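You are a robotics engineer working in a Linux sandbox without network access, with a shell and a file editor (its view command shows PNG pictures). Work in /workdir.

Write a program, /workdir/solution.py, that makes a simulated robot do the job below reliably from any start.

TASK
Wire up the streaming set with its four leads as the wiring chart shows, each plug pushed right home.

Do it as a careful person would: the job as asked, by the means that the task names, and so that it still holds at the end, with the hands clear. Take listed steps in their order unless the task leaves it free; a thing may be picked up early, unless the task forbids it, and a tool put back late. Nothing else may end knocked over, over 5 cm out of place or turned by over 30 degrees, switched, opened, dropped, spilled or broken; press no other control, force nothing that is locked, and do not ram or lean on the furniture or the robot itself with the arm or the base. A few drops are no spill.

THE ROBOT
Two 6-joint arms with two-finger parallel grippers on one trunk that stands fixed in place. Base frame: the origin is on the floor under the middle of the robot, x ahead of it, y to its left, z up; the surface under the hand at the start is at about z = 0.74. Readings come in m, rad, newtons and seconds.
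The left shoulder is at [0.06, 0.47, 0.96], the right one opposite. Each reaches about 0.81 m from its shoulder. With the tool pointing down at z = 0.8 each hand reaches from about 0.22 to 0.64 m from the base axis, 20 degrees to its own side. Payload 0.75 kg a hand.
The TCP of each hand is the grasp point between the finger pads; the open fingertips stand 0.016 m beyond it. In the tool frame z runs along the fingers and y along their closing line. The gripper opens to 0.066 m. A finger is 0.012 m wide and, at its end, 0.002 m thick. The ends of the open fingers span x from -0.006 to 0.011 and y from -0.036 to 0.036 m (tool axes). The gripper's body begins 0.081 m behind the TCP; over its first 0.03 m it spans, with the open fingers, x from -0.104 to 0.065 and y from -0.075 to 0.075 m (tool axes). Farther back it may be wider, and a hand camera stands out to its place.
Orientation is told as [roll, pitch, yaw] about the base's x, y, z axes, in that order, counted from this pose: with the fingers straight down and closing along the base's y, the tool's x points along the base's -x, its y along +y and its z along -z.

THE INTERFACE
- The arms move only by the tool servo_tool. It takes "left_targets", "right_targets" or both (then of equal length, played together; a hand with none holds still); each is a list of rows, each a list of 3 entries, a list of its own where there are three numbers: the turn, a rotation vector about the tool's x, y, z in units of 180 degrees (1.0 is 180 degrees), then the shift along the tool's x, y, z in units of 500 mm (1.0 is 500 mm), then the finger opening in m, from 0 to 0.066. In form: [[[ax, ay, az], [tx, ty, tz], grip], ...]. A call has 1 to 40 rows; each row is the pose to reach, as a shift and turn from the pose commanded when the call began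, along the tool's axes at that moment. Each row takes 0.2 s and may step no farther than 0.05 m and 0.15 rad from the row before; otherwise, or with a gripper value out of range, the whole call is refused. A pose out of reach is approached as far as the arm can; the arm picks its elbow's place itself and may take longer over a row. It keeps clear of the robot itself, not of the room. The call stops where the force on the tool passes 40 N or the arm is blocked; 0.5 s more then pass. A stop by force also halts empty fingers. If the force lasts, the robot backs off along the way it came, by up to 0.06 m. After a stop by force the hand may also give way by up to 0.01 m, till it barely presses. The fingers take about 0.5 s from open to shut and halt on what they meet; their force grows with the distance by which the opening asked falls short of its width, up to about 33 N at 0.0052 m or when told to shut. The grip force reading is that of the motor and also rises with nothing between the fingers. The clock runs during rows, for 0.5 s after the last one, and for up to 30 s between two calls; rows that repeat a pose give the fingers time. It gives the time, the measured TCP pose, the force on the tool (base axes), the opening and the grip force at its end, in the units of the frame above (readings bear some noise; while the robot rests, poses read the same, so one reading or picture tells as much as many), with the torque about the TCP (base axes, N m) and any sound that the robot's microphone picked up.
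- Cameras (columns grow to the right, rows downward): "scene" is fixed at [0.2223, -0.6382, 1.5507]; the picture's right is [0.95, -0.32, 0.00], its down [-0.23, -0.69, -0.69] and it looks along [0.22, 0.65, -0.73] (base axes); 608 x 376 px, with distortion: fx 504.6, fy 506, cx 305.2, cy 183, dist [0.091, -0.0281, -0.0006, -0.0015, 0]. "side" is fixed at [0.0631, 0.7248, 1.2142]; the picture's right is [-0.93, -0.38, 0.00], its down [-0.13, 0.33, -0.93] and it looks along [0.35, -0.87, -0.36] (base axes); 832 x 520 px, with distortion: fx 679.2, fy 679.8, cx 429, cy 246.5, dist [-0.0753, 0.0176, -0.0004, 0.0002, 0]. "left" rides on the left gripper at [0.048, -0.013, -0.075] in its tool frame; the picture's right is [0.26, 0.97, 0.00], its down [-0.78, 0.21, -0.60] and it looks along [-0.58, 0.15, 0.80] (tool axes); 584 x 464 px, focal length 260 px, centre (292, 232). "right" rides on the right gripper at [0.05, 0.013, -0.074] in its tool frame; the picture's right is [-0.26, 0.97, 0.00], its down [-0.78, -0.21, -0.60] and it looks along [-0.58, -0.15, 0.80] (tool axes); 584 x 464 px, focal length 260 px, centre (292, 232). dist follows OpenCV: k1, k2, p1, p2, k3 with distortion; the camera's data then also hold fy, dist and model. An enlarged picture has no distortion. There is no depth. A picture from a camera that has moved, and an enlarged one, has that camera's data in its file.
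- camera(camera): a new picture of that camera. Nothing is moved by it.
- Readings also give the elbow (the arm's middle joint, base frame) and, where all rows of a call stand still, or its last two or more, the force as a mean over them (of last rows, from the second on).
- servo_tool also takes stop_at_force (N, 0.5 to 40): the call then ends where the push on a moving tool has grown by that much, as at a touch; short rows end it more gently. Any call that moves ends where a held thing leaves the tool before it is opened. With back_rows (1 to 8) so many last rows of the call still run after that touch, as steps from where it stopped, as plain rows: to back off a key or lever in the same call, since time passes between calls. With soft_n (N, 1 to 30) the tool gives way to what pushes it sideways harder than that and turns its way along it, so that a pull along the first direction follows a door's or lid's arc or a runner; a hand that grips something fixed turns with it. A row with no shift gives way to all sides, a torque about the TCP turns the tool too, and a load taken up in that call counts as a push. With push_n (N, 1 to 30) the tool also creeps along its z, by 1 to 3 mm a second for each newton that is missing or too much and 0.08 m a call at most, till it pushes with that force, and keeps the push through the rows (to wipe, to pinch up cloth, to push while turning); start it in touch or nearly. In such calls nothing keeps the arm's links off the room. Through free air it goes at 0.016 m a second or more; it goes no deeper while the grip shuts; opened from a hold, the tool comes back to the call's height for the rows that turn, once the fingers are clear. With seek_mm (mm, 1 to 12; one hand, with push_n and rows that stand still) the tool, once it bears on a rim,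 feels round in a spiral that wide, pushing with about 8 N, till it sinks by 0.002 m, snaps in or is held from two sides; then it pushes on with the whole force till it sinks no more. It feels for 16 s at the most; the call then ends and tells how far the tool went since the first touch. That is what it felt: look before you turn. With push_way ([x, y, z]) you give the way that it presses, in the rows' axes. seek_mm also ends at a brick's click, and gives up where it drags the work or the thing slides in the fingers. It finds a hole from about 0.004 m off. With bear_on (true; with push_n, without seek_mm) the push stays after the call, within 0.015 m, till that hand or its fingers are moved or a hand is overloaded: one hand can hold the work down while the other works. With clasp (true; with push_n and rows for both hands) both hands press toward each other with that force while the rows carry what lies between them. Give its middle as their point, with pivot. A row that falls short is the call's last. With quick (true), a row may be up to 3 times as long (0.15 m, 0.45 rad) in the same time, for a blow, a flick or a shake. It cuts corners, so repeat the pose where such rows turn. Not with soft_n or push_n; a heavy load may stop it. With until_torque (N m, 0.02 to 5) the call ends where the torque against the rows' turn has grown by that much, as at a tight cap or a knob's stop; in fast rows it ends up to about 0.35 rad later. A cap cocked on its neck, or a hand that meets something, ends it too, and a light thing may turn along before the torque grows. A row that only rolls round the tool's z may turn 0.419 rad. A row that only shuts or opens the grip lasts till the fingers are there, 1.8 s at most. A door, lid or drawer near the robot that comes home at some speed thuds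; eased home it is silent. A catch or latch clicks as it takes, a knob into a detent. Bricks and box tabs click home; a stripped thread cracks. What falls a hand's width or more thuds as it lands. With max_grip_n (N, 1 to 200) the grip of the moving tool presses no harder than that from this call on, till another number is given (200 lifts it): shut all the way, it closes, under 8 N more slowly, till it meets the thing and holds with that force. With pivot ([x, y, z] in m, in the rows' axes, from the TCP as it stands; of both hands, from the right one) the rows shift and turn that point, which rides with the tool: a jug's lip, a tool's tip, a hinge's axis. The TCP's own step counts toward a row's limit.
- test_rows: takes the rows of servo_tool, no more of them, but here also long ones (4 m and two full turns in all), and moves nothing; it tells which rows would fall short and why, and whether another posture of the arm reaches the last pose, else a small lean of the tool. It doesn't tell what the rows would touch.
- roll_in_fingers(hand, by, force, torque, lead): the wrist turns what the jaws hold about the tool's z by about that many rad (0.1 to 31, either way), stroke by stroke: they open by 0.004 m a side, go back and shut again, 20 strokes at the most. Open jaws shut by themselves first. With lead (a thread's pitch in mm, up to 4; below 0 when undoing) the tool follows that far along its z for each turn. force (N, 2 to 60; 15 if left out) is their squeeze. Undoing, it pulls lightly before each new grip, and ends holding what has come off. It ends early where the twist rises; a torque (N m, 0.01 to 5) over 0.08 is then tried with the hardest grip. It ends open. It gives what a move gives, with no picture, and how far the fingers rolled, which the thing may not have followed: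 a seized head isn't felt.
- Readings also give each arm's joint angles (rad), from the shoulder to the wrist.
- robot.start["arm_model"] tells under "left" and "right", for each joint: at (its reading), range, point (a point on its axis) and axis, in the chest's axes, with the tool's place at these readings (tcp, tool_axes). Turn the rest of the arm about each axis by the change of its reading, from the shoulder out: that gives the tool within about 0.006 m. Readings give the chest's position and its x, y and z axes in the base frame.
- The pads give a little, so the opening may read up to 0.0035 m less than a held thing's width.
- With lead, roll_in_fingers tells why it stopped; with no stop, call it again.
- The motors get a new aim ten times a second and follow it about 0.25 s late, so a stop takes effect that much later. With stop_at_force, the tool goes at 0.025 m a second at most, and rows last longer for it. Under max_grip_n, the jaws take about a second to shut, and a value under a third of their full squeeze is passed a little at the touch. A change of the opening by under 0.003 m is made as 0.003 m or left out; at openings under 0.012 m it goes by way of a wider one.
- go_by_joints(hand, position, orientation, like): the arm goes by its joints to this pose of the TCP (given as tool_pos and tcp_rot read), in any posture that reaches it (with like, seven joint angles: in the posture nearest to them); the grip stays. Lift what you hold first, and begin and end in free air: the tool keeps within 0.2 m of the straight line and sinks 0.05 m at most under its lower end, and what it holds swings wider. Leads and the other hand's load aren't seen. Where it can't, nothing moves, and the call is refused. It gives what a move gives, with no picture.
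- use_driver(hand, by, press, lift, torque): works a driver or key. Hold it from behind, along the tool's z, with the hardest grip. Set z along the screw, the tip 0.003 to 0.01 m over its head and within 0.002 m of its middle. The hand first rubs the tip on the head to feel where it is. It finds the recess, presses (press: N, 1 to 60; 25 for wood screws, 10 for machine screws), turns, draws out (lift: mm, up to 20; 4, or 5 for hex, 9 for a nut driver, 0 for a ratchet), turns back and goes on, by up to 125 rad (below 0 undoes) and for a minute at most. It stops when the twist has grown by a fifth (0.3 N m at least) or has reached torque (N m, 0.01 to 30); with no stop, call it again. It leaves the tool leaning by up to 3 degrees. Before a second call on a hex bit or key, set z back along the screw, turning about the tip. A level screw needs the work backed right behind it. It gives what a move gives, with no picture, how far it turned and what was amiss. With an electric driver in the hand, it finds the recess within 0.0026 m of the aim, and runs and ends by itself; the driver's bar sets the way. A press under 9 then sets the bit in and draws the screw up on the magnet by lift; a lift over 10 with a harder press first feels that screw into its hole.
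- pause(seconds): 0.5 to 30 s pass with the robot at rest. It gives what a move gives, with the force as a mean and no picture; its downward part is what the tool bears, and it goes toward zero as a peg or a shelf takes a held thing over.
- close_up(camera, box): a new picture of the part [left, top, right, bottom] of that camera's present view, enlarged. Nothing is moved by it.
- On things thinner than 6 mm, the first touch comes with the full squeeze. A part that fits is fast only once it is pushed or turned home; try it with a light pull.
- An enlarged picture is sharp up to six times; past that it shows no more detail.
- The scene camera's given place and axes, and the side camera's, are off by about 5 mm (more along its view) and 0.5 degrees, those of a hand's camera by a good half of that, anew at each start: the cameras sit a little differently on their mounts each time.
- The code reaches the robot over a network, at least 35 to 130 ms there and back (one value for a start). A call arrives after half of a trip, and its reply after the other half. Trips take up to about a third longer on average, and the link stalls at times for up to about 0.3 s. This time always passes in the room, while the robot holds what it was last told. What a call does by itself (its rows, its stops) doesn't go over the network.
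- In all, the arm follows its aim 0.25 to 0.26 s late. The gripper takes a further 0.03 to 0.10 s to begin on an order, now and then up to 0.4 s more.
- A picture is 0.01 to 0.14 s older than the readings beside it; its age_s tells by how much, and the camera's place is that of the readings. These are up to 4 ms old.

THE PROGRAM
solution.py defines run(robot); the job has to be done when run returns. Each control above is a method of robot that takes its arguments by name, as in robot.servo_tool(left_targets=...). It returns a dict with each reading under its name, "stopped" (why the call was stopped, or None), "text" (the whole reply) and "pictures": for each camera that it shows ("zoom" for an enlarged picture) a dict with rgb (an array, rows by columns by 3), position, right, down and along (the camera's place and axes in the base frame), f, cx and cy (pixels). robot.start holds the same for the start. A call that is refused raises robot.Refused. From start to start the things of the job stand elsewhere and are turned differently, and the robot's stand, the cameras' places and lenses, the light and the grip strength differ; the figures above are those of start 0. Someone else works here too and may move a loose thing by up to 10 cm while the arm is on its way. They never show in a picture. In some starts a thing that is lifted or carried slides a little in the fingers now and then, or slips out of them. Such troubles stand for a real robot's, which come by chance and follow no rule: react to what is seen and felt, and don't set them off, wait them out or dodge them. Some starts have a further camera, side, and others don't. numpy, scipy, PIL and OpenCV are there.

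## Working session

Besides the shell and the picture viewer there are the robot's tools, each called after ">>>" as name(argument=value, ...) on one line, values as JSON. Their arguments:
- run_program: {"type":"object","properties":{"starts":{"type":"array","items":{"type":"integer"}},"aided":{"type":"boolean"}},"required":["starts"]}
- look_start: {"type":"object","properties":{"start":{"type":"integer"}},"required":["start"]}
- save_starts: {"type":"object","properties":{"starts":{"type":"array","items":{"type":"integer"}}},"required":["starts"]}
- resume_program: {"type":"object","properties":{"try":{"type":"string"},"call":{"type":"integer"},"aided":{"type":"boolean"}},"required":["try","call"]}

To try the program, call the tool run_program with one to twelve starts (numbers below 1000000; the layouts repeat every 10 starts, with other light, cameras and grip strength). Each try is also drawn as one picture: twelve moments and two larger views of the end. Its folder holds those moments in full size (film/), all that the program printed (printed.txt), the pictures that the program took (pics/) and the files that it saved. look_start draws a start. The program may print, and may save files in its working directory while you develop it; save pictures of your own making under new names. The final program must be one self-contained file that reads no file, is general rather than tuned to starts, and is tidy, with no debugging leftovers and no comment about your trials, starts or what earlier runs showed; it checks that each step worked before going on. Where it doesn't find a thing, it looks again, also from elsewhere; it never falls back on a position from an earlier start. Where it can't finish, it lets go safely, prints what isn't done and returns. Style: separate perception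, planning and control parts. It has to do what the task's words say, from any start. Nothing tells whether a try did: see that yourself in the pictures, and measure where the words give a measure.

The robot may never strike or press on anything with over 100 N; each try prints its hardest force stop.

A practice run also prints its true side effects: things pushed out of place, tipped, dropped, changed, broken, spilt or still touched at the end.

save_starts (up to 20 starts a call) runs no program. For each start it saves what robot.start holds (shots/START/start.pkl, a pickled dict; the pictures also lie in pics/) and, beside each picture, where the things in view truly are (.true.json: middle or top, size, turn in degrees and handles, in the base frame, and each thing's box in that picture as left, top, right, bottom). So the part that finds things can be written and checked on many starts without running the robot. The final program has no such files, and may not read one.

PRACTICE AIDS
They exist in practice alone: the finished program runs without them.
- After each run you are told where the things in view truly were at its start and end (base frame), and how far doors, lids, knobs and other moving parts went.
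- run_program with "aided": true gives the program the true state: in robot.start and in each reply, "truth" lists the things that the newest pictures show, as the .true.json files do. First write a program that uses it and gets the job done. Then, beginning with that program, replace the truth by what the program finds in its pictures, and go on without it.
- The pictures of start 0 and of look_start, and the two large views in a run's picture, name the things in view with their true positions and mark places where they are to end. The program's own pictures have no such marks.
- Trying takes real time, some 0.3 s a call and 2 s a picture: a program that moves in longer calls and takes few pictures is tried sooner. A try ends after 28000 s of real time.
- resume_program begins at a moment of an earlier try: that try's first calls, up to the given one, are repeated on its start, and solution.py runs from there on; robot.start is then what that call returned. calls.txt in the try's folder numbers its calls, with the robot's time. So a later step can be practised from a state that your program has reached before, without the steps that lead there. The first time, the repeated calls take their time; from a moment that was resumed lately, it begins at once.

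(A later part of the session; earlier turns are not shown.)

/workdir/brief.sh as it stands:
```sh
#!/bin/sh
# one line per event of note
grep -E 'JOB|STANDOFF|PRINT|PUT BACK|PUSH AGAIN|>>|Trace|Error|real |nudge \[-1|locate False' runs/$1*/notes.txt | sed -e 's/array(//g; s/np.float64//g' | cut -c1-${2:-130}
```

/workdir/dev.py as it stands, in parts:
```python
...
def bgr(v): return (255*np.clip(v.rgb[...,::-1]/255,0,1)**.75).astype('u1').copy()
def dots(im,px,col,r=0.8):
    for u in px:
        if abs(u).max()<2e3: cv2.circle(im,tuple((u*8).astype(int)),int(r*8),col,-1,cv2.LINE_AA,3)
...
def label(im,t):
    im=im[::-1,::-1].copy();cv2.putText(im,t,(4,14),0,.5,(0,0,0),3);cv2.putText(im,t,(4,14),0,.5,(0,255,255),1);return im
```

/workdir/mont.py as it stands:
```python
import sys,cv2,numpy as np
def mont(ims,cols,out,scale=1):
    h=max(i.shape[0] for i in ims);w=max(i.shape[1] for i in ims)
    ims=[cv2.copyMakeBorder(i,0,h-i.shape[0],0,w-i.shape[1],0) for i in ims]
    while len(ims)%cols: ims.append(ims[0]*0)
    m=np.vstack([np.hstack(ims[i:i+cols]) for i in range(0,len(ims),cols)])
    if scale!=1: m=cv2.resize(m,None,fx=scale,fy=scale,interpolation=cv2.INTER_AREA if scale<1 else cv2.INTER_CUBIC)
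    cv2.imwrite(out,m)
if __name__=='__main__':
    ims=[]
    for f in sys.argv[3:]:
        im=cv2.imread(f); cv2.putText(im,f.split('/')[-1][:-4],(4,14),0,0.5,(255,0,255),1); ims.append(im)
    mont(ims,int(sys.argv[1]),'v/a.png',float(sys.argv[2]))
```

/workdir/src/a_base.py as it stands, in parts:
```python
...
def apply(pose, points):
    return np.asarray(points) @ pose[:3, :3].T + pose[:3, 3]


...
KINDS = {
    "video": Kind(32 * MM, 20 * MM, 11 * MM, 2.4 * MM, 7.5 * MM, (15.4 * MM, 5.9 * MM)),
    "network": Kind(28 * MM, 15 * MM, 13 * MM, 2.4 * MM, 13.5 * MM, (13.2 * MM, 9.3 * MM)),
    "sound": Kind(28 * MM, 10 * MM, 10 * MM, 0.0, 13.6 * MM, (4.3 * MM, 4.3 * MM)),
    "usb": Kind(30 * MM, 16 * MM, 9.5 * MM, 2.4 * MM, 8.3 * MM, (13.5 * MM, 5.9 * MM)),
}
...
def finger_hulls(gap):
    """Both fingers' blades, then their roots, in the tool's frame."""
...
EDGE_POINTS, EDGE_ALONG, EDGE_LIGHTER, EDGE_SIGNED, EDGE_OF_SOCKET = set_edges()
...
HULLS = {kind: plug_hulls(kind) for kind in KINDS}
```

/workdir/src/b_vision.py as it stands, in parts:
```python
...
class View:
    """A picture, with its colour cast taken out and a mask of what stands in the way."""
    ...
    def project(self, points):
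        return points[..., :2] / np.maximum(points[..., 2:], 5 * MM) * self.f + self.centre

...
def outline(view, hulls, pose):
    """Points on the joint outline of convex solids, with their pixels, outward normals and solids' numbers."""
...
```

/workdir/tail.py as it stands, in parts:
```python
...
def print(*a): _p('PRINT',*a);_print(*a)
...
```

>>> run_program(starts=[1,2,3,4])

```text
start 1: the program ran to its end; ended at 357 s after 333 calls; force stops 1, the hardest at 40 N; side effects: none; picture: runs/018_start1/film.png
truly, at the start (base frame, m): video lead middle [0.27, 0.019, 0.743]; video plug middle [0.379, 0.077, 0.745], turned -75.0 degrees; video plug middle [0.394, 0.023, 0.745], turned -75.0 degrees; network lead middle [0.268, -0.067, 0.743]; network plug middle [0.387, -0.027, 0.746], turned -84.0 degrees; network plug middle [0.393, -0.083, 0.746], turned -84.0 degrees; sound lead middle [0.326, -0.29, 0.743]; sound plug middle [0.408, -0.194, 0.745], turned -53.0 degrees; sound plug middle [0.442, -0.239, 0.745], turned -53.0 degrees; usb lead middle [0.326, -0.406, 0.743]; usb plug middle [0.427, -0.336, 0.745], turned -68.0 degrees; usb plug middle [0.448, -0.388, 0.745], turned -68.0 degrees; game cartridge middle [0.325, 0.265, 0.748], turned -6.0 degrees; portable drive middle [0.455, 0.265, 0.748], turned 5.0 degrees; worn stick module middle [0.405, -0.49, 0.757], turned -90.0 degrees; brown postal box right side middle [0.378, 0.369, 0.741], turned to 0.0 degrees (shut 90.0, open 0.0)
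truly, at the end (base frame, m): video lead middle [0.362, -0.026, 0.765]; video plug middle [0.478, 0.035, 0.787], turned -90.0 degrees; video plug middle [0.478, -0.084, 0.787], turned -90.0 degrees; network lead middle [0.379, -0.138, 0.767]; network plug middle [0.483, -0.015, 0.787], turned -90.0 degrees; network plug middle [0.482, -0.26, 0.788], turned -90.0 degrees; sound lead middle [0.371, -0.249, 0.761]; sound plug middle [0.483, -0.162, 0.787], turned -90.0 degrees; sound plug middle [0.483, -0.338, 0.787], turned -90.0 degrees; usb lead middle [0.371, -0.252, 0.766]; usb plug middle [0.48, -0.3, 0.787], turned -90.0 degrees; usb plug middle [0.48, -0.2, 0.787], turned -90.0 degrees; game cartridge middle [0.325, 0.265, 0.748], turned -6.0 degrees; brown postal box right side middle [0.378, 0.369, 0.741], turned to 0.0 degrees (shut 90.0, open 0.0); portable drive middle [0.455, 0.265, 0.748], turned 5.0 degrees; brown postal box right back ear middle [0.466, 0.37, 0.741], turned to 0.0 degrees (shut 90.0, open 0.0)
truly, parts that move: brown postal box right side turns from 90 (shut) to 0 (open) degrees: 0 at the start, 0 to 0 on the way, 0 at the end; brown postal box right back ear turns from 90 (shut) to 0 (open) degrees: 0 at the start, 0 to 0 on the way, 0 at the end; brown postal box front wall turns from 90 (shut) to 0 (open) degrees: -0 at the start, -0 to -0 on the way, -0 at the end
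All eight plugs are home.

start 2: the program ran to its end; ended at 534 s after 487 calls; force stops 0; side effects: none; picture: runs/018_start2/film.png
truly, at the start (base frame, m): video lead middle [0.314, 0.286, 0.743]; video plug middle [0.436, 0.305, 0.745], turned -94.0 degrees; video plug middle [0.432, 0.25, 0.745], turned -94.0 degrees; network lead middle [0.294, 0.12, 0.743]; network plug middle [0.419, 0.113, 0.746], turned -106.0 degrees; network plug middle [0.404, 0.059, 0.746], turned -106.0 degrees; sound lead middle [0.269, -0.06, 0.743]; sound plug middle [0.39, -0.024, 0.745], turned -87.0 degrees; sound plug middle [0.394, -0.08, 0.745], turned -87.0 degrees; usb lead middle [0.269, -0.182, 0.743]; usb plug middle [0.385, -0.14, 0.745], turned -83.0 degrees; usb plug middle [0.392, -0.195, 0.745], turned -83.0 degrees; worn stick module middle [0.405, -0.34, 0.757], turned -90.0 degrees; game cartridge middle [0.325, 0.415, 0.748], turned -6.0 degrees; new stick module middle [0.439, -0.47, 0.775], turned -89.0 degrees; gamepad faceplate middle [0.445, -0.49, 0.776], turned -90.0 degrees
truly, at the end (base frame, m): video lead middle [0.376, 0.122, 0.769]; video plug middle [0.478, 0.185, 0.786], turned -89.0 degrees; video plug middle [0.478, 0.066, 0.787], turned -90.0 degrees; network lead middle [0.379, 0.013, 0.766]; network plug middle [0.482, 0.135, 0.787], turned -90.0 degrees; network plug middle [0.482, -0.11, 0.787], turned -91.0 degrees; sound lead middle [0.369, -0.101, 0.764]; sound plug middle [0.483, -0.012, 0.787], turned -89.0 degrees; sound plug middle [0.483, -0.188, 0.787], turned -90.0 degrees; usb lead middle [0.363, -0.102, 0.764]; usb plug middle [0.479, -0.05, 0.787], turned -90.0 degrees; usb plug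 middle [0.479, -0.15, 0.787], turned -90.0 degrees; worn stick module middle [0.405, -0.34, 0.757], turned -90.0 degrees; game cartridge middle [0.325, 0.415, 0.748], turned -6.0 degrees; new stick module middle [0.439, -0.47, 0.775], turned -89.0 degrees; gamepad faceplate middle [0.445, -0.49, 0.776], turned -90.0 degrees
truly, parts that move: brown postal box right front ear turns from 90 (shut) to 0 (open) degrees: -0 at the start, -0 to -0 on the way, -0 at the end; brown postal box right side turns from 90 (shut) to 0 (open) degrees: 0 at the start, 0 to 0 on the way, 0 at the end; brown postal box right back ear turns from 90 (shut) to 0 (open) degrees: 0 at the start, 0 to 0 on the way, 0 at the end
Setback: the sound plug does not find its way in
Setback: the fingers did not get round the network plug
All eight plugs are home.

start 3: the program ran to its end; ended at 769 s after 734 calls; force stops 0; side effects: none; picture: runs/018_start3/film.png
truly, at the start (base frame, m): video lead middle [0.285, 0.107, 0.743]; video plug middle [0.403, 0.141, 0.745], turned -87.0 degrees; video plug middle [0.406, 0.085, 0.745], turned -87.0 degrees; network lead middle [0.287, 0.008, 0.743]; network plug middle [0.408, 0.032, 0.746], turned -87.0 degrees; network plug middle [0.411, -0.022, 0.746], turned -96.0 degrees; sound lead middle [0.29, -0.088, 0.743]; sound plug middle [0.413, -0.074, 0.745], turned -94.0 degrees; sound plug middle [0.411, -0.13, 0.745], turned -98.0 degrees; usb lead middle [0.317, -0.221, 0.743]; usb plug middle [0.438, -0.246, 0.745], turned -115.0 degrees; usb plug middle [0.415, -0.297, 0.745], turned -115.0 degrees; worn stick module middle [0.405, -0.39, 0.757], turned -90.0 degrees; game cartridge middle [0.325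, 0.365, 0.748], turned -6.0 degrees
truly, at the end (base frame, m): video lead middle [0.363, 0.077, 0.766]; video plug middle [0.478, 0.135, 0.787], turned -90.0 degrees; video plug middle [0.478, 0.016, 0.787], turned -90.0 degrees; network lead middle [0.359, -0.122, 0.755]; network plug middle [0.482, -0.16, 0.787], turned -90.0 degrees; network plug middle [0.426, -0.014, 0.746], turned -42.0 degrees; sound lead middle [0.37, -0.149, 0.763]; sound plug middle [0.483, -0.062, 0.787], turned -90.0 degrees; sound plug middle [0.483, -0.238, 0.787], turned -90.0 degrees; usb lead middle [0.373, -0.162, 0.766]; usb plug middle [0.479, -0.2, 0.787], turned -90.0 degrees; usb plug middle [0.479, -0.1, 0.787], turned -90.0 degrees; game cartridge middle [0.325, 0.365, 0.748], turned -6.0 degrees; worn stick module middle [0.405, -0.39, 0.757], turned -90.0 degrees; portable drive middle [0.455, 0.365, 0.748], turned 5.0 degrees; brown postal box right front ear middle [0.288, 0.469, 0.741], turned to -0.0 degrees (shut 90.0, open 0.0)
truly, parts that move: brown postal box right front ear turns from 90 (shut) to 0 (open) degrees: -0 at the start, -0 to -0 on the way, -0 at the end; brown postal box right side turns from 90 (shut) to 0 (open) degrees: 0 at the start, 0 to 0 on the way, 0 at the end
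Setback: row 6 steps farther than a row can; nothing moved
Setback: row 8 steps farther than a row can; nothing moved
Setback: row 6 steps farther than a row can; nothing moved
Setback: row 6 steps farther than a row can; nothing moved
Setback: row 6 steps farther than a row can; nothing moved
Setback: row 8 steps farther than a row can; nothing moved
Setback: row 6 steps farther than a row can; nothing moved
Setback: row 8 steps farther than a row can; nothing moved
Setback: row 6 steps farther than a row can; nothing moved
Setback: row 6 steps farther than a row can; nothing moved
Setback: row 8 steps farther than a row can; nothing moved
Not plugged home: console NET

start 4: the program ran to its end; ended at 391 s after 382 calls; force stops 0; side effects: none; picture: runs/018_start4/film.png
truly, at the start (base frame, m): video lead middle [0.281, 0.234, 0.743]; video plug middle [0.404, 0.222, 0.745], turned -109.0 degrees; video plug middle [0.386, 0.169, 0.745], turned -109.0 degrees; network lead middle [0.281, -0.017, 0.743]; network plug middle [0.402, 0.017, 0.746], turned -87.0 degrees; network plug middle [0.405, -0.039, 0.746], turned -87.0 degrees; sound lead middle [0.308, -0.094, 0.743]; sound plug middle [0.443, -0.076, 0.745], turned -92.0 degrees; sound plug middle [0.417, -0.118, 0.745], turned -82.0 degrees; usb lead middle [0.296, -0.153, 0.743]; usb plug middle [0.408, -0.169, 0.745], turned -115.0 degrees; usb plug middle [0.408, -0.222, 0.745], turned -111.0 degrees; worn stick module middle [0.405, -0.39, 0.757], turned -90.0 degrees; game cartridge middle [0.325, 0.365, 0.748], turned -6.0 degrees
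truly, at the end (base frame, m): video lead middle [0.362, 0.075, 0.765]; video plug middle [0.478, 0.135, 0.787], turned -91.0 degrees; video plug middle [0.478, 0.016, 0.787], turned -90.0 degrees; network lead middle [0.379, -0.038, 0.767]; network plug middle [0.483, 0.085, 0.787], turned -90.0 degrees; network plug middle [0.482, -0.16, 0.787], turned -90.0 degrees; sound lead middle [0.369, -0.15, 0.766]; sound plug middle [0.483, -0.062, 0.787], turned -90.0 degrees; sound plug middle [0.483, -0.238, 0.787], turned -90.0 degrees; usb lead middle [0.363, -0.153, 0.764]; usb plug middle [0.48, -0.1, 0.787], turned -90.0 degrees; usb plug middle [0.479, -0.2, 0.787], turned -89.0 degrees; game cartridge middle [0.325, 0.365, 0.748], turned -6.0 degrees; worn stick module middle [0.405, -0.39, 0.757], turned -90.0 degrees; portable drive middle [0.455, 0.365, 0.748], turned 5.0 degrees; brown postal box right front ear middle [0.288, 0.47, 0.741], turned to -0.0 degrees (shut 90.0, open 0.0)
truly, parts that move: brown postal box right front ear turns from 90 (shut) to 0 (open) degrees: -0 at the start, -0 to -0 on the way, -0 at the end; brown postal box right side turns from 90 (shut) to 0 (open) degrees: 0 at the start, 0 to 0 on the way, 0 at the end
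All eight plugs are home.
```

```bash
cd /workdir; for s in 1 2; do echo == $s; ./brief.sh 018_start$s | grep -v 'heard: snap'; done
```

```text
== 1
[18 25s] JOB ('computer USB', 'right', [-18.3, -12. ]), 30, 'u(-67,-213,24|0.98)') cpu 0.4
[46 54s]  STANDOFF computer USB -0.8 0.89 [ 0.8  0.1 -0.3  0.6  0.3  0. ]
[46 54s] JOB ('capture SOUND', 'right', [-18.7, -17. ]), 24, 's(-88,-69,37|0.90)') cpu 0.1
[75 85s]  STANDOFF capture SOUND -0.8 0.96 [ 0.8 -0.1 -0.4 -0.2  2.8  0.3]
[75 85s] JOB ('computer LINE', 'right', [-18.7, -17. ]), 24, 's(-54,-116,37|0.94)') cpu 0.0
[77 88s] JOB ('console NET', 'right', [-21.3, -27. ]), 29, 'n(-109,98,6|0.65)') cpu 0.0
[105 117s]  STANDOFF console NET -0.3 0.82 [ 0.3 -0.3  0.  -0.9  0.1 -0.4]
[105 117s] JOB (('MOVE', [ -61. , -110. ,  -41.8,    0. ,    0. ,    0. ])), 'right', [-27.7, -17. ]), 24, 's(-22,-109,32|0.88)') 
[118 134s] JOB ('computer LINE', 'right', [-18.7, -17. ]), 24, 's(-75,-110,0|0.60)') cpu 0.0
[150 167s]  STANDOFF computer LINE 4.1 0.95 [-4.1  0.  -0.5 -0.   0.6 -0.7]
[150 167s] PUSH AGAIN computer LINE
[167 185s]  STANDOFF computer LINE -0.8 0.9 [ 0.8 -0.  -0.5  0.5  1.9 -0.5]
[167 185s] JOB ('capture USB', 'right', [-22.3, -27. ]), 30, 'u(-47,-259,-37|0.97)') cpu 0.0
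[197 218s]  STANDOFF capture USB -0.4 0.92 [ 0.4 -0.3 -0.3  0.4  0.5  0.5]
[197 218s] JOB ('computer NET', 'right', [-21.3, -27. ]), 29, 'n(-102,40,7|0.67)') cpu 0.0
[230 253s]  STANDOFF computer NET -1.1 0.93 [ 1.1  0.1 -0.5  0.6  1.5  0.2]
[230 253s] JOB ('capture IN', 'right', [-23.3, -27. ]), 34, 'v(-99,149,15|0.86)') cpu 0.0
[258 283s]  STANDOFF capture IN -0.6 0.8 [ 0.6 -0.2 -0.5  0.   0.3  0.6]
[258 283s] JOB ('console VIDEO', 'left', [-23.3, -27. ]), 34, 'v(-114,202,15|1.00)') cpu 0.0
[279 309s]   nudge [-12.   0.   0.] -7 tip [-6.   3.4 -8.3] [0.9 0.3 0.7] F [3.9, -4.3, -1.7]
[290 319s]   nudge [-12.   0.   0.] -7 tip [-5.8  2.5 -4.4] [0.2 0.1 0.2] F [3.4, -5.7, -2.5]
[310 338s]  STANDOFF console VIDEO -0.6 1.0 [ 0.6  0.2 -0.5  0.4  0.1  0.2]
[313 340s]  STANDOFF console NET -0.3 1.0 [ 0.3 -0.1 -0.2 -0.3  0.4  0.2]
[317 346s]  STANDOFF computer LINE -0.1 0.99 [ 0.1 -0.  -0.3  0.2  0.7 -0.3]
[320 348s]  STANDOFF computer USB -0.6 0.83 [ 0.6  0.1 -0.5  0.2  0.  -0.1]
[323 349s]  STANDOFF computer NET -1.2 0.89 [ 1.2  0.1 -0.5  0.1  1.4  0.2]
[326 351s]  STANDOFF capture USB -0.3 0.92 [ 0.3 -0.3 -0.2  0.3  0.3  0.5]
[329 352s]  STANDOFF capture SOUND -0.3 0.95 [ 0.3 -0.1 -0.3 -0.1  1.9  0.2]
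[332 354s]  STANDOFF capture IN -0.5 0.91 [ 0.5 -0.2 -0.4  0.  -0.1  0.1]
[333 357s] PRINT All eight plugs are home.
[333 357s] real 614 cpu 12
== 2
[18 25s] JOB ('capture SOUND', 'right', [-21.3, -27. ]), 24, 's(-106,-49,4|0.88)') cpu 0.4
[49 57s]  STANDOFF capture SOUND 4.1 0.87 [-4.1  0.1 -0.4 -0.1  1.  -0.2]
[49 57s] PUSH AGAIN capture SOUND
[65 73s]  STANDOFF capture SOUND -0.8 0.89 [ 0.8  0.  -0.5 -0.1  2.  -0.3]
[65 73s] JOB ('capture USB', 'right', [-22.3, -27. ]), 30, 'u(-108,-167,9|0.97)') cpu 0.1
[85 94s]   nudge [-12.   0.   0.] -7 tip [-4.7 -5.5 -6.7] [ 0.1  0.8 -0.5] F [2.6, 5.0, -0.1]
[104 112s]  STANDOFF capture USB -0.6 0.87 [ 0.6  0.  -0.1  0.7  0.5  0.1]
[104 112s] JOB ('computer USB', 'right', [-22.3, -27. ]), 30, 'u(-101,-222,8|1.00)') cpu 0.0
[133 144s]  STANDOFF computer USB -0.7 0.89 [ 0.7 -0.1 -0.4  1.   1.7  0. ]
[133 144s] JOB ('computer LINE', 'right', [-21.3, -27. ]), 24, 's(-86,-119,-20|1.00)') cpu 0.0
[153 165s]   nudge [-12.   0.   0.] -7 tip [-7.2 -1.5 -6. ] [-0.8  0.6  0.2] F [3.1, 3.7, -3.5]
[164 175s]   nudge [-12.   0.   0.] -7 tip [-8.6 -4.5 -4.6] [-0.9 -1.3 -0.8] F [3.7, 3.5, -2.4]
[175 186s]   nudge [-12.   0.   0.] -7 tip [-8.4 -1.7 -8.5] [-0.6  1.  -0.4] F [2.7, 4.0, -4.1]
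[186 196s]   nudge [-12.   0.   0.] -7 tip [-8.4 -3.2 -8.2] [-0.4  0.1 -0.2] F [3.1, 4.0, -4.8]
[197 206s]   nudge [-12.   0.   0.] -7 tip [-7.4 -3.5 -3.8] [-0.5 -1.3 -0.4] F [3.9, 2.6, -2.1]
[208 216s]   nudge [-12.   0.   0.] -7 tip [-8.7 -4.9 -5.5] [-0.6  1.  -0.1] F [3.7, 1.8, -3.3]
[209 217s] PRINT Setback: the sound plug does not find its way in
[209 217s] PUT BACK
[215 227s] JOB (('MOVE', [-86. ,  30. , -40.3,   0. ,   0. ,   0. ])), 'left', [-21.3, -27. ]), 29, 'n(-90,35,-17|0.73)') cpu 0.1
[230 248s] JOB ('console NET', 'left', [-21.3, -27. ]), 29, 'n(-75,88,-16|1.00)') cpu 0.0
[262 280s]  STANDOFF console NET -0.5 0.99 [ 0.5 -0.1  0.  -0.1  1.5  0.1]
[262 280s] JOB (('MOVE', [-86. ,  30. , -40.3,   0. ,   0. ,   0. ])), 'left', [-21.3, -27. ]), 29, 'n(-98,26,-9|1.00)') cpu 0.1
[264 283s] JOB (('MOVE', [-61. ,  10. , -40.3,   0. ,   0. ,   0. ])), 'left', [-21.3, -27. ]), 29, 'n(-85,15,-30|0.94)') cpu 0.1
[277 300s] JOB ('computer NET', 'right', [-21.3, -27. ]), 29, 'n(-75,10,0|0.60)') cpu 0.0
[287 322s] PRINT Setback: the fingers did not get round the network plug
[289 324s] JOB ('console VIDEO', 'left', [-20.7, -17. ]), 34, 'v(-57,280,-4|0.25)') cpu 0.0
[292 330s]   locate False (0.0, 0) [0. 0. 0. 0. 0. 0.]
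[318 358s]  STANDOFF console VIDEO -0.7 1.0 [ 0.7  0.2 -0.6 -0.4  2.2 -0.3]
[318 358s] JOB ('capture IN', 'left', [-22., -22.]), 34, 'v(-61,225,-4|0.22)') cpu 0.0
[320 360s]   locate False (0.83, 5) [0. 0. 0. 0. 0. 0.]
[346 388s]  STANDOFF capture IN -0.2 0.98 [ 0.2  0.1 -0.1 -0.   0.6 -0.3]
[346 388s] JOB (('MOVE', [-61. ,   0. , -40.3,   0. ,   0. ,   0. ])), 'left', [-21.3, -27. ]), 29, 'n(-71,8,-20|0.81)') cpu 0.1
[348 390s] JOB (('MOVE', [-61. ,   0. , -40.3,   0. ,   0. ,   0. ])), 'left', [-21.3, -27. ]), 29, 'n(-43,-7,-11|0.93)') cpu 0.1
[362 407s] JOB ('computer LINE', 'right', [-21.3, -27. ]), 24, 's(-42,-230,-28|0.57)') cpu 0.0
[393 442s]  STANDOFF computer LINE 6.5 0.98 [-6.5  0.2 -0.6  0.5  1.  -1.5]
[393 442s] PUSH AGAIN computer LINE
[411 461s]  STANDOFF computer LINE -0.7 0.97 [ 0.7 -0.  -0.5  0.5  2.2 -0.3]
[411 461s] JOB ('computer NET', 'right', [-21.3, -27. ]), 29, 'n(-75,0,0|0.54)') cpu 0.0
[416 466s]  STANDOFF capture SOUND 0.3 0.91 [-0.3 -0.   0.3  0.6 -1.5  0.6]
[419 467s]  STANDOFF capture USB -0.4 0.85 [ 0.4 -0.  -0.1  0.3 -0.4  0.2]
[422 469s]  STANDOFF computer USB -0.3 0.88 [ 0.3 -0.1 -0.3  0.4  0.1 -0.5]
[425 471s]  STANDOFF computer LINE -0.6 0.96 [ 0.6 -0.1 -0.5  0.5  2.2 -0.3]
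[428 474s]  STANDOFF capture IN -0.1 0.88 [ 0.1  0.1 -0.1 -0.1  0.8 -0.2]
[432 480s]  STANDOFF console VIDEO 0.0 1.0 [-0.  -0.1 -0.3 -0.5 -0.6  1.3]
[435 482s]  STANDOFF console NET -0.3 0.93 [ 0.3 -0.2 -0.   0.1  1.1  0.3]
[435 482s] JOB ('computer NET', 'right', [-21.3, -27. ]), 29, 'n(-48,-9,-8|1.00)') cpu 0.0
[464 515s]  STANDOFF computer NET -0.5 0.9 [ 0.5  0.1  0.  -0.   0.8 -0.8]
[467 516s]  STANDOFF computer USB -0.4 0.87 [ 0.4 -0.  -0.4  0.3  0.1 -0.5]
[470 518s]  STANDOFF computer LINE -0.6 0.96 [ 0.6 -0.  -0.5  0.5  2.2 -0.4]
[473 520s]  STANDOFF capture USB -0.4 0.86 [ 0.4 -0.1 -0.   0.4 -0.3  0.1]
[476 521s]  STANDOFF capture SOUND -0.1 0.91 [ 0.1 -0.2 -0.2  0.1  0.4  0.6]
[479 523s]  STANDOFF capture IN -0.0 0.91 [ 0.   0.2  0.2 -0.1  0.5 -0.2]
[483 530s]  STANDOFF console VIDEO -0.1 1.0 [ 0.1 -0.2 -0.5 -0.7 -0.5  1.3]
[486 531s]  STANDOFF console NET -0.3 0.96 [ 0.3 -0.3 -0.  -0.   0.8  0.4]
[487 534s] PRINT All eight plugs are home.
[487 534s] real 923 cpu 16
```

```bash
cd /workdir && for s in 3 4; do echo == $s; ./brief.sh 018_start$s | grep -v -e 'heard: snap' -e 'STANDOFF [a-zA-Z ]* -0'; done
```

```text
== 3
[18 25s] JOB ('capture SOUND', 'right', [-21.3, -27. ]), 24, 's(-84,-50,-4|1.00)') cpu 0.3
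[47 54s] JOB ('computer USB', 'right', [-22.3, -27. ]), 30, 'u(-55,-225,-24|0.89)') cpu 0.1
[75 82s] JOB ('computer LINE', 'right', [-21.3, -27. ]), 24, 's(-84,-107,-7|0.88)') cpu 0.0
[77 84s] JOB ('console VIDEO', 'left', [-23.3, -27. ]), 34, 'v(-90,167,3|0.58)') cpu 0.0
[98 108s]   nudge [-12.   0.   0.] -7 tip [-6.2  0.8 -4.8] [0.4 0.3 0.5] F [3.7, -2.9, -1.9]
[120 129s]   locate False (0.0, 0) [0. 0. 0. 0. 0. 0.]
[120 129s] JOB ('computer LINE', 'right', [-21.3, -27. ]), 24, 's(-77,-114,-12|0.79)') cpu 0.0
[148 159s] JOB ('capture USB', 'right', [-22.3, -27. ]), 30, 'u(-79,-275,-24|0.92)') cpu 0.0
[150 161s]   locate False (1.0, 12) [0. 0. 0. 0. 0. 0.]
[169 182s]   nudge [-12.   0.   0.] -9 tip [-7.1 -5.1 -8.1] [-0.7  0.6 -1. ] F [6.1, 5.3, -3.4]
[188 200s] JOB ('computer NET', 'right', [-21.3, -27. ]), 29, 'n(-87,56,3|0.51)') cpu 0.0
[215 228s] JOB ('capture IN', 'left', [-23.3, -27. ]), 34, 'v(-87,109,1|0.98)') cpu 0.0
[227 243s]   locate False (0.94, 17) [0. 0. 0. 0. 0. 0.]
[246 262s] JOB (('MOVE', [-61. ,   0. , -40.3,   0. ,   0. ,   0. ])), 'right', [-21.3, -27. ]), 29, 'n(-81,-3,55|0.80)') cpu 0.1
[282 300s] JOB ('console NET', 'left', [-21.3, -27. ]), 29, 'n(-75,0,0|0.60)') cpu 0.0
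[285 302s] PRINT Setback: row 6 steps farther than a row can; nothing moved
[287 305s] JOB (('MOVE', [-61. ,   0. , -40.3,   0. ,   0. ,   0. ])), 'right', [-21.3, -27. ]), 29, 'n(-66,3,50|0.97)') cpu 0.1
[305 330s]  STANDOFF capture SOUND 0.2 0.89 [-0.2 -0.   0.1  0.4 -0.3 -0.1]
[324 345s] JOB ('console NET', 'left', [-21.3, -27. ]), 29, 'n(-75,0,0|0.60)') cpu 0.0
[327 348s] PRINT Setback: row 8 steps farther than a row can; nothing moved
[329 350s] JOB (('MOVE', [-61. ,   0. , -40.3,   0. ,   0. ,   0. ])), 'right', [-21.3, -27. ]), 29, 'n(-68,5,53|0.87)') cpu 0.1
[365 386s] JOB ('console NET', 'left', [-21.3, -27. ]), 29, 'n(-75,0,0|0.60)') cpu 0.0
[368 389s] PRINT Setback: row 6 steps farther than a row can; nothing moved
[370 391s] JOB (('MOVE', [-61. ,   0. , -40.3,   0. ,   0. ,   0. ])), 'right', [-21.3, -27. ]), 29, 'n(-68,3,50|0.87)') cpu 0.1
[387 414s]  STANDOFF capture SOUND 0.1 0.93 [-0.1 -0.  -0.2  0.6  0.8  0. ]
[406 430s] JOB ('console NET', 'left', [-21.3, -27. ]), 29, 'n(-75,0,0|0.60)') cpu 0.0
[409 432s] PRINT Setback: row 6 steps farther than a row can; nothing moved
[411 435s] JOB (('MOVE', [-61. ,   0. , -40.3,   0. ,   0. ,   0. ])), 'right', [-21.3, -27. ]), 29, 'n(-66,4,46|0.77)') cpu 0.1
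[447 471s] JOB ('console NET', 'left', [-21.3, -27. ]), 29, 'n(-75,0,0|0.60)') cpu 0.0
[450 474s] PRINT Setback: row 6 steps farther than a row can; nothing moved
[452 476s] JOB (('MOVE', [-61. ,   0. , -40.3,   0. ,   0. ,   0. ])), 'right', [-21.3, -27. ]), 29, 'n(-65,3,47|0.90)') cpu 0.1
[469 499s]  STANDOFF capture SOUND 0.1 0.91 [-0.1 -0.   0.2  0.2 -0.7  0.2]
[488 515s] JOB ('console NET', 'left', [-21.3, -27. ]), 29, 'n(-75,0,0|0.60)') cpu 0.0
[491 517s] PRINT Setback: row 8 steps farther than a row can; nothing moved
[493 520s] JOB (('MOVE', [-61. ,   0. , -40.3,   0. ,   0. ,   0. ])), 'right', [-21.3, -27. ]), 29, 'n(-65,5,47|0.82)') cpu 0.1
[529 559s] JOB ('console NET', 'left', [-21.3, -27. ]), 29, 'n(-75,0,0|0.60)') cpu 0.0
[532 561s] PRINT Setback: row 6 steps farther than a row can; nothing moved
[534 564s] JOB (('MOVE', [-61. ,   0. , -40.3,   0. ,   0. ,   0. ])), 'right', [-21.3, -27. ]), 29, 'n(-66,4,47|0.92)') cpu 0.1
[551 587s]  STANDOFF capture SOUND 0.0 0.92 [-0.  -0.1 -0.   0.7  0.1  0.1]
[570 603s] JOB ('console NET', 'left', [-21.3, -27. ]), 29, 'n(-75,0,0|0.60)') cpu 0.0
[573 605s] PRINT Setback: row 8 steps farther than a row can; nothing moved
[575 608s] JOB (('MOVE', [-61. ,   0. , -40.3,   0. ,   0. ,   0. ])), 'right', [-21.3, -27. ]), 29, 'n(-65,6,47|0.77)') cpu 0.1
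[611 646s] JOB ('console NET', 'left', [-21.3, -27. ]), 29, 'n(-75,0,0|0.60)') cpu 0.0
[614 649s] PRINT Setback: row 6 steps farther than a row can; nothing moved
[616 651s] JOB (('MOVE', [-61. ,   0. , -40.3,   0. ,   0. ,   0. ])), 'right', [-21.3, -27. ]), 29, 'n(-67,5,46|0.84)') cpu 0.1
[652 688s] JOB ('console NET', 'left', [-21.3, -27. ]), 29, 'n(-75,0,0|0.60)') cpu 0.0
[655 691s] PRINT Setback: row 6 steps farther than a row can; nothing moved
[657 693s] JOB (('MOVE', [-61. ,   0. , -40.3,   0. ,   0. ,   0. ])), 'right', [-21.3, -27. ]), 29, 'n(-67,5,45|0.89)') cpu 0.1
[694 734s] JOB ('console NET', 'left', [-21.3, -27. ]), 29, 'n(-75,0,0|0.60)') cpu 0.0
[697 736s] PRINT Setback: row 8 steps farther than a row can; nothing moved
[699 739s] JOB (('MOVE', [-61. ,   0. , -40.3,   0. ,   0. ,   0. ])), 'right', [-21.3, -27. ]), 29, 'n(-69,4,47|0.90)') cpu 0.1
[723 769s] PRINT Not plugged home: console NET
[723 769s] real 1356 cpu 29
== 4
[18 24s] JOB ('computer USB', 'right', [-22.3, -27. ]), 30, 'u(-86,-201,-20|1.00)') cpu 0.3
[47 53s] JOB ('computer LINE', 'right', [-21.3, -27. ]), 24, 's(-79,-95,8|0.90)') cpu 0.1
[58 65s]   locate False (1.0, 18) [0. 0. 0. 0. 0. 0.]
[78 85s]  STANDOFF computer LINE 7.4 0.91 [-7.4  0.2 -0.1  0.5 -1.1 -1.2]
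[78 85s] PUSH AGAIN computer LINE
[97 106s]  STANDOFF computer LINE 1.4 0.91 [-1.4  0.1 -0.3 -0.2  0.1 -0.8]
[97 106s] PUSH AGAIN computer LINE
[117 128s] JOB ('capture SOUND', 'right', [-21.3, -27. ]), 24, 's(-54,-52,-2|0.95)') cpu 0.0
[141 153s]    >> ['stopped in row 3 (right hand): the held thing left the tool; the commanded pose is now the measured one']
[147 158s]  STANDOFF capture SOUND 6.8 0.93 [-6.8  0.  -0.2  0.8  0.1 -0.1]
[147 158s] PUSH AGAIN capture SOUND
[160 173s]    >> ['stopped in row 3 (right hand): the held thing left the tool; the commanded pose is now the measured one']
[166 178s]  STANDOFF capture SOUND 4.7 0.88 [-4.7  0.  -0.1  0.6  0.1 -0.2]
[166 178s] PUSH AGAIN capture SOUND
[183 196s] JOB ('capture USB', 'right', [-22.3, -27. ]), 30, 'u(-32,-120,5|0.97)') cpu 0.0
[212 224s] JOB ('computer NET', 'right', [-21.3, -27. ]), 29, 'n(-91,-14,2|0.81)') cpu 0.0
[241 252s] JOB ('console NET', 'left', [-21.3, -27. ]), 29, 'n(-93,41,2|1.00)') cpu 0.0
[270 284s] JOB ('capture IN', 'left', [-22., -22.]), 34, 'v(-108,193,-19|0.39)') cpu 0.0
[290 305s]   nudge [-12.   0.   0.] -7 tip [ -8.    4.6 -13.2] [1.1 0.7 0.2] F [6.1, -8.6, -2.2]
[301 315s]   nudge [-12.   0.   0.] -7 tip [-8.1  5.6 -7.5] [0.6 0.2 0.5] F [-0.7, 1.3, -1.6]
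[312 325s]   nudge [-12.   0.   0.] -7 tip [ -9.3   5.9 -14.5] [ 0.9 -0.7  0.3] F [5.4, -7.9, -3.1]
[331 343s]  STANDOFF capture IN 0.1 0.99 [-0.1  0.1 -0.1 -0.1 -0.2 -0.1]
[331 343s] JOB ('console VIDEO', 'left', [-20.7, -17. ]), 34, 'v(-90,246,-19|1.00)') cpu 0.0
[365 376s]  STANDOFF capture IN 0.1 1.0 [-0.1  0.2 -0.1 -0.2 -0.3 -0. ]
[382 391s] PRINT All eight plugs are home.
[382 391s] real 680 cpu 13
```

```bash
cd /workdir && sed -n '/^\[133 144s\] JOB/,/^\[215 /p' runs/018_start2/notes.txt | cut -c1-190 | grep -v -e loose -e plugs | head -90
```

```text
[133 144s] JOB ('computer LINE', 'right', array([-21.3, -27. ]), 24, 's(-86,-119,-20|1.00)') cpu 0.0
[134 146s]   go right [-117.6 -106.8   23.     0.   -26.7  -20.2] err [-3.2 -3.5  0.1 -0.4 -0.3  0.6] F [-0.1, -0.2, 1.7] q [1.51, 0.97]
[135 146s]   locate True (1.0, 111) [0.2 0.3 0.2 0.  0.  0. ]
[137 148s]   go right [-101.4 -115.4  -11.7    0.   -27.   -20.1] err [ 3.5  3.   0.5  0.5  0.  -0.4] F [-3.5, -4.8, 2.1] q [1.48, 0.9]
[139 150s]   go right [ -92.9 -118.9  -29.6    0.   -27.   -20. ] err [-2.5  0.4 -0.6 -0.3  0.1 -0.2] F [-1.9, -2.0, 6.9] q [1.48, 0.87]
[140 151s]   grip 0.0 0.0086 28.4 [ -95.2 -118.6  -30.1   -0.4  -26.9  -20.1]
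[141 153s]   go right [-103.7 -115.4   -0.3   -0.4  -26.9  -20.1] err [ 0.3 -0.5 -2.6  0.2  0.3  0.3] F [3.6, 5.3, -3.4] q [1.5, 0.91]
[141 153s]  ENTER computer LINE
[142 153s]   held 0.9 [-2.7  0.3  1.2 -1.   2.  -0.7] in set [ -83.  -123.4  -13.7   -1.     2.3  -20.4]
[143 156s]   go right [ -55.  -214.5    9.7    0.8  -29.    -0. ] err [-0.8  2.8  4.   0.1 -0.  -0.2] F [-4.2, -2.5, 1.6] q [1.89, 0.49]
[144 156s]   locate True (0.97, 37) [ 0.2 -0.2 -0.2  0.   0.  -0. ]
[145 156s]   held 0.94 [-2.3  0.2  1.6 -0.7 -0.  -0.4] in set [ -36.  -211.4    5.6   -0.6    0.    -0.6]
[146 158s]   go right [ -43.7 -215.     8.1    1.7  -28.9   -0. ] err [ 0.2  0.6 -0.7  0.1  0.1 -0.1] F [-3.9, -3.3, 1.9] q [1.87, 0.45]
[147 159s]   nudge [ 4.3 -0.3  0.4] 0 tip [-6.3  0.8 -0.6] [0.2 0.1 0.1] F [-4.1, -3.0, 0.7]
[148 159s]   held 0.93 [-0.1  0.   0.  -0.6  0.2 -0. ] in set [ -19.7 -213.6   -0.5   -0.5    0.3   -0. ]
[149 161s]   nudge [ 3.1 -0.2  0.4] 0 tip [-4.3  2.8  0.4] [-0.3  0.4  0.2] F [-4.6, -3.5, 1.7]
[150 162s]   nudge [ 4.3 -1.4 -0.2] 0 tip [-4.3  3.7 -1.3] [-0.5  0.7  0.5] F [-8.0, -3.7, 2.4]
[151 164s]   nudge [0. 0. 0.] 7 tip [-4.2  3.8 -1.4] [-0.6  0.7  0.6] F [-15.7, -4.0, 2.4]
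[152 164s]   held 0.92 [-0.1 -0.   0.  -0.2  0.  -0.1] in set [ -17.  -210.5   -1.1   -0.8    0.7    0.5]
[153 165s]   nudge [-12.   0.   0.] -7 tip [-7.2 -1.5 -6. ] [-0.8  0.6  0.2] F [3.1, 3.7, -3.5]
[154 167s]   go right [ -52.5 -215.2    7.9    2.6  -29.2   -0.4] err [-0.7 -0.9 -0.6 -0.2 -0.1  0.7] F [3.8, 3.4, -3.9] q [1.92, 0.42]
[155 167s]   locate True (1.0, 44) [-0.   0.1 -0.   0.   0.   0. ]
[156 167s]   held 0.94 [-0.7  0.   0.5 -0.3 -0.2 -0.1] in set [ -34.6 -214.8   -0.    -0.5   -0.3    0.5]
[157 168s]   go right [ -42.8 -215.3    7.5    3.   -29.    -0.5] err [-0.5  1.5  1.4  0.2  0.1 -0.1] F [-3.6, -4.0, 1.7] q [1.88, 0.43]
[158 170s]   nudge [ 5.  -0.9 -0.8] 0 tip [-6.   1.2  0.5] [0.2 0.1 0.1] F [-4.6, -3.1, 1.8]
[159 170s]   held 0.93 [-0.   0.1 -0.  -0.1  0.2  0.1] in set [ -19.3 -213.     0.8    0.     0.3    0.1]
[160 171s]   nudge [ 2.7 -0.6 -0.4] 0 tip [-3.9  0.6 -0.7] [-0.   0.4  0.2] F [-5.6, -2.7, 2.1]
[161 172s]   nudge [ 3.9 -0.3  0.3] 0 tip [-3.5  0.9 -1.9] [-0.1  0.7 -0. ] F [-9.5, -6.3, 3.9]
[162 174s]   nudge [0. 0. 0.] 7 tip [-0.6  0.6 -1.3] [-0.   0.6 -0.2] F [-13.9, -5.5, 1.7]
[163 174s]   held 0.92 [-0.7 -0.1  1.1 -0.4 -1.9 -0.5] in set [ -14.3 -213.6    0.    -0.4   -1.4   -0.7]
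[164 175s]   nudge [-12.   0.   0.] -7 tip [-8.6 -4.5 -4.6] [-0.9 -1.3 -0.8] F [3.7, 3.5, -2.4]
[165 177s]   go right [ -50.9 -215.4    6.9    3.6  -27.3   -0.4] err [-0.7 -1.9 -0.6  0.2  0.   0.1] F [3.7, 3.0, -4.6] q [1.91, 0.41]
[166 177s]   locate True (0.98, 42) [-0.1 -0.  -0.1  0.   0.  -0. ]
[167 177s]   held 0.91 [ 0.2  0.1  0.1 -0.3 -0.6  0.5] in set [ -33.6 -215.7   -0.2   -0.2   -0.6    0.5]
[168 178s]   go right [ -42.  -215.4    5.8    4.   -26.6   -1. ] err [-1.9  3.2 -1.2 -0.1 -0.1  0.1] F [-4.0, -3.4, 2.0] q [1.87, 0.43]
[169 180s]   nudge [ 6.4 -1.9  0.7] 0 tip [-6.3  1.6 -1. ] [ 0.  -0.   0.2] F [-3.6, -3.0, 1.5]
[170 180s]   held 0.92 [-0.1  0.1 -0.  -0.2  0.3  0.1] in set [ -19.1 -212.3   -0.9   -0.2    0.3    0.3]
[171 181s]   nudge [ 2.5 -1.1 -0.2] 0 tip [-5.1  1.7 -2.8] [-0.3  0.5  0.4] F [-6.1, -4.5, 1.6]
[172 182s]   nudge [ 5.1 -0.8  0.8] 0 tip [-5.1  2.9 -4.3] [-0.5  1.   0.6] F [-10.5, -4.8, 1.7]
[173 184s]   nudge [0. 0. 0.] 7 tip [-5.1  3.  -4.5] [-0.6  1.2  0.8] F [-16.6, -3.7, 0.3]
[174 184s]   held 0.91 [-0.2 -0.1  0.1 -0.   0.1 -0.2] in set [ -18.4 -211.4   -4.1   -0.7    1.3    0.5]
[175 186s]   nudge [-12.   0.   0.] -7 tip [-8.4 -1.7 -8.5] [-0.6  1.  -0.4] F [2.7, 4.0, -4.1]
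[176 187s]   go right [ -50.8 -215.5    6.8    4.2  -27.    -1. ] err [-0.8 -3.2  0.5 -0.2  0.4 -0.1] F [5.2, 3.5, -2.6] q [1.91, 0.42]
[177 187s]   locate True (0.98, 47) [ 0.3 -0.  -0.  -0.   0.  -0. ]
[178 187s]   held 0.92 [-0.1 -0.   0.   0.1  0.1 -0. ] in set [ -33.9 -217.6    0.4   -0.2    0.4   -0.3]
[179 189s]   go right [ -41.7 -214.3    6.8    4.2  -27.1   -0.9] err [ 0.4  2.3 -0.2  0.4  0.2  0.2] F [-4.0, -3.3, 1.0] q [1.87, 0.41]
[180 190s]   nudge [ 4.2 -1.5  0.2] 0 tip [-6.4  2.9 -0.2] [0.4 0.2 0.4] F [-4.0, -2.6, 2.1]
[181 190s]   held 0.92 [ 0.2  0.1 -0.1 -0.1 -0.1  0.1] in set [ -19.4 -211.2   -0.     0.2    0.1    0.4]
[182 191s]   nudge [ 2.8 -1.   0. ] 0 tip [-4.9  2.8 -1. ] [0.2 0.2 0.6] F [-6.6, -3.2, 2.1]
[183 192s]   nudge [ 4.9 -0.8  0.5] 0 tip [-4.8  3.9 -2.1] [-0.   0.6  0.9] F [-8.5, -4.6, 2.3]
[184 194s]   nudge [0. 0. 0.] 7 tip [-4.7  4.  -2.4] [0.1 0.5 0.6] F [-15.0, -1.8, 3.1]
[185 194s]   held 0.9 [-0.1 -0.1  0.1 -0.3 -0.1 -0.2] in set [ -18.  -210.4   -1.9   -0.3    0.5    0.4]
[186 196s]   nudge [-12.   0.   0.] -7 tip [-8.4 -3.2 -8.2] [-0.4  0.1 -0.2] F [3.1, 4.0, -4.8]
[187 197s]   go right [ -50.8 -215.5    6.9    4.6  -26.9   -1. ] err [-2.4 -1.9 -1.2 -0.2 -0.3 -0. ] F [4.5, 3.3, -2.5] q [1.92, 0.4]
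[188 197s]   locate True (0.98, 42) [-0.2  0.   0.2  0.  -0.   0. ]
[189 197s]   held 0.91 [ 0.3 -0.1  0.1  0.2 -1.4 -0.1] in set [ -35.5 -216.1   -1.    -0.    -1.7   -0.2]
[190 199s]   go right [ -41.9 -216.6    7.2    4.3  -25.5   -0.8] err [-0.3  0.5 -0.7  0.5 -0.   0.1] F [-3.9, -3.1, 1.2] q [1.87, 0.41]
[191 200s]   nudge [ 4.9 -0.4  0.4] 0 tip [-7.1 -0.1  1.6] [0.5 0.1 0.3] F [-4.0, -1.9, 0.6]
[192 200s]   held 0.9 [-0.5  0.1  0.2 -0.3  0.8  0.1] in set [ -20.8 -214.3    1.9    0.1    0.8    0.3]
[193 202s]   nudge [ 4.2 -0.6 -1. ] 0 tip [-2.9  0.5  0.1] [0.1 0.9 0.4] F [-4.7, -4.2, 1.8]
[194 203s]   nudge [ 2.9 -0.8 -0.1] 0 tip [-2.4  0.8 -1.1] [0.  1.2 0.3] F [-9.7, -6.1, 4.8]
[195 204s]   nudge [0. 0. 0.] 7 tip [-1.5  0.8 -1.3] [-0.2  1.3  0.5] F [-13.9, -5.2, 0.9]
[196 204s]   held 0.87 [-0.1 -0.2  0.8 -0.2 -2.2 -0.5] in set [ -14.7 -213.8    0.    -0.5   -1.    -0.1]
[197 206s]   nudge [-12.   0.   0.] -7 tip [-7.4 -3.5 -3.8] [-0.5 -1.3 -0.4] F [3.9, 2.6, -2.1]
[198 207s]   go right [ -50.1 -215.5    6.5    4.8  -24.    -0.6] err [ 0.3  0.4 -1.  -0.2  0.4 -0.1] F [3.4, 3.4, -4.1] q [1.87, 0.43]
[199 207s]   locate True (1.0, 40) [ 0.2  0.1  0.   0.  -0.   0. ]
[200 207s]   held 0.9 [ 0.3  0.1  0.   0.2 -1.1  0.4] in set [ -32.6 -213.8   -1.1   -0.    -0.8    0.1]
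[201 209s]   go right [ -41.3 -215.5    8.     4.7  -22.9   -0.9] err [-0.5  1.6  0.7  0.2 -0.3  0. ] F [-4.9, -3.2, 1.9] q [1.83, 0.45]
[202 210s]   nudge [ 4.9 -1.  -0.5] 0 tip [-7.1  2.   3.9] [ 0.2 -0.1  0.2] F [-4.2, -3.9, 1.4]
[203 210s]   held 0.9 [-0.3  0.1  0.1 -0.1  0.6  0. ] in set [ -20.5 -212.2    4.     0.1    0.5    0.2]
[204 212s]   nudge [ 3.9 -1.1 -1.6] 0 tip [-2.4  0.6  0.2] [-0.1  0.7  0.1] F [-3.9, -3.1, 1.4]
[205 213s]   nudge [ 2.4 -0.3  0.5] 0 tip [-2.   0.8  0.2] [-0.1  0.8  0.2] F [-8.0, -4.7, 4.0]
[206 214s]   nudge [0. 0. 0.] 7 tip [-0.5  0.7  0.2] [-0.1  0.7  0.5] F [-10.4, -2.5, 0.9]
[207 214s]   held 0.9 [-0.  -0.1 -0.  -0.2  0.1 -0.3] in set [ -13.6 -213.8    0.3   -0.3    0.8    0.1]
[208 216s]   nudge [-12.   0.   0.] -7 tip [-8.7 -4.9 -5.5] [-0.6  1.  -0.1] F [3.7, 1.8, -3.3]
[209 217s]   go right [ -50.  -215.5    6.5    5.   -23.6   -0.8] err [-2.  -0.7  1.   0.   0.3  0.2] F [5.1, 3.7, -3.2] q [1.88, 0.43]
[209 217s] PRINT Setback: the sound plug does not find its way in
[209 217s] PUT BACK
[210 218s]   go right [ -56.4 -216.2    7.5    5.   -23.3   -0.6] err [ 0.2  0.6 -0.2 -0.   0.  -0. ] F [3.7, 4.2, -3.1] q [1.89, 0.43]
[211 221s]   go right [ -89.4 -224.    -1.7    5.   -23.6   -0.8] err [ 0.5 -0.  -0.5  0.  -0.2  0.1] F [-0.2, 0.7, 2.5] q [2.03, 0.36]
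[212 222s]   go right [ -77.4 -221.5  -29.1    5.   -23.6   -0.8] err [ 1.8  0.7  2.5  0.1 -0.1 -0.4] F [-2.8, -1.8, 2.8] q [1.97, 0.33]
[214 225s]   grip 0.0206 0.0208 0.0 [ -75.5 -220.3  -26.6    4.9  -23.7   -0.4]
[215 227s]   go right [ -94.2 -224.2   15.9    4.9  -23.7   -0.4] err [-2.  -0.8  0.3  0.2  0.3  0.2] F [3.7, 2.9, -3.8] q [2.05, 0.4]
```

```bash
cd /workdir && python - <<'EOF'
import pickle,numpy as np
L=pickle.load(open('runs/018_start1/out.pkl','rb'))
for i,(n,k,r) in enumerate(L):
    if r.get('stopped') or 'force' in (r.get('text','').split('\n')[0]): print(i,r.get('stopped'),r['text'][:300])
    F=max(np.linalg.norm(r.get(s+'_wrist_force',[0])) for s in ('left','right'))
    if F>28: print(i,F,r['time_s'])
EOF
grep -n -i -e stop -e force runs/018_start1/calls.txt | head; cat viewlog.py dev.py
```

```text
98 31.926164818217675 110.4
99 29.53455603187561 111.6
139 29.165219011692677 155.8
140 29.516266701600323 157.0
141 33.213852531737416 158.2
142 34.610691989615 159.4
143 34.08944118051805 160.7
144 34.819247550744116 161.9
220 29.88561526888814 243.0
221 33.34936281250363 244.2
222 30.864056765111098 245.4
223 37.39438460517835 246.6
224 stopped in row 3 (right hand): the force on the tool passed its limit at 40 N (the readings are from after the stop); the commanded pose is now the measured one time_s: 248.0
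left_tool_pos: [0.3169, 0.3399, 0.9835]
left_tcp_rot: [0.019, 0.0, -0.057]
left_wrist_force: [1.0, -1.0, 0.1]
left_torque: [0.02, -0.01, 0.05]
left_finger_gap: 0.066
left_grasp_force: 0.1
left_joint angles: [0.482, -0.192, 0.0, 2.042, -0.019, 1.302, 0.429]
left_elbow: [0.0611, 0.4692, 
304 29.093813775440307 333.1
from dev import *
run=sys.argv[1];o=pickle.load(open(glob.glob(f'runs/{run}*')[0]+'/out.pkl','rb'))
idx=eval(sys.argv[2]) if len(sys.argv)>2 else range(len(o))
ims=[]
for i in idx:
    e=o[i];v=View(e['pic']);im=(255*(bgr(v)/255.)**.7).astype('u1')
    if len(sys.argv)<5:
        v.hidden=paint(v,finger_hulls(e['reply'][e['side']+'_finger_gap']),e['mount'],3)
        px=v.project(apply(e['mount']@inv(e['pose']),EDGE_POINTS));dots(im,px[v.shows(px)],(255,0,255))
    im=im[::-1,::-1].copy();cv2.putText(im,f"{i} {e['tag']}",(4,14),0,.5,(0,255,255),1);ims.append(im)
mont(ims,int(sys.argv[3]) if len(sys.argv)>3 else 3,'v/a.png',1 if len(sys.argv)<4 or int(sys.argv[3])<4 else 3/int(sys.argv[3]))
import glob,pickle,sys,os,time
for _f in sorted(glob.glob('/workdir/src/*.py')): exec(compile(open(_f).read(),_f,'exec'))
from mont import mont
from scipy.spatial.transform import Rotation
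np.set_printoptions(suppress=True,precision=2,linewidth=200)
def show(T): return np.r_[T[:3,3]*1000,Rotation.from_matrix(T[:3,:3]).as_euler('xyz',degrees=True)]
def bgr(v): return (255*np.clip(v.rgb[...,::-1]/255,0,1)**.75).astype('u1').copy()
def dots(im,px,col,r=0.8):
    for u in px:
        if abs(u).max()<2e3: cv2.circle(im,tuple((u*8).astype(int)),int(r*8),col,-1,cv2.LINE_AA,3)
def tool(reply,side): return frame(reply[side+"_tool_pos"],*reply[side+"_tcp_rot"])@FINGERS_DOWN
def label(im,t):
    im=im[::-1,::-1].copy();cv2.putText(im,t,(4,14),0,.5,(0,0,0),3);cv2.putText(im,t,(4,14),0,.5,(0,255,255),1);return im
```

```bash
cd /workdir && cat > hv.py <<'EOF'
from dev import *
def load(run):
    d=glob.glob(f'runs/{run}*')[0];return pickle.load(open(d+'/out.pkl','rb')),pickle.load(open(d+'/views.pkl','rb'))
def pic(L,i):
    p=dict(list(L[i][2]['pictures'].values())[0]);p['rgb']=cv2.imdecode(p['rgb'],1);return p
if __name__=='__main__':
    L,V=load(sys.argv[1]);ims=[]
    for i,kind,cam,mount,held,gap,cast,sock in V:
        if i not in eval(sys.argv[2]): continue
        v=View(pic(L,i),cast);im=bgr(v)
        dots(im,outline(v,HULLS[kind],mount@held)[1][::3],(255,0,255))
        dots(im,outline(v,finger_hulls(gap),mount)[1][::3],(255,255,0))
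        px=v.project(apply(cam,EDGE_POINTS));dots(im,px,(0,255,255),1.2)
        dots(im,v.project(apply(mount@held,[[KINDS[kind].tongue,0,0]])),(0,0,255),3)
        ims.append(label(im,f'{i} {kind}'))
    mont(ims,int(sys.argv[3]) if len(sys.argv)>3 else 2,'v/a.png',1)
EOF
python hv.py 018_start2 "(142,145,148,207)"
```

```text
(no output)
```

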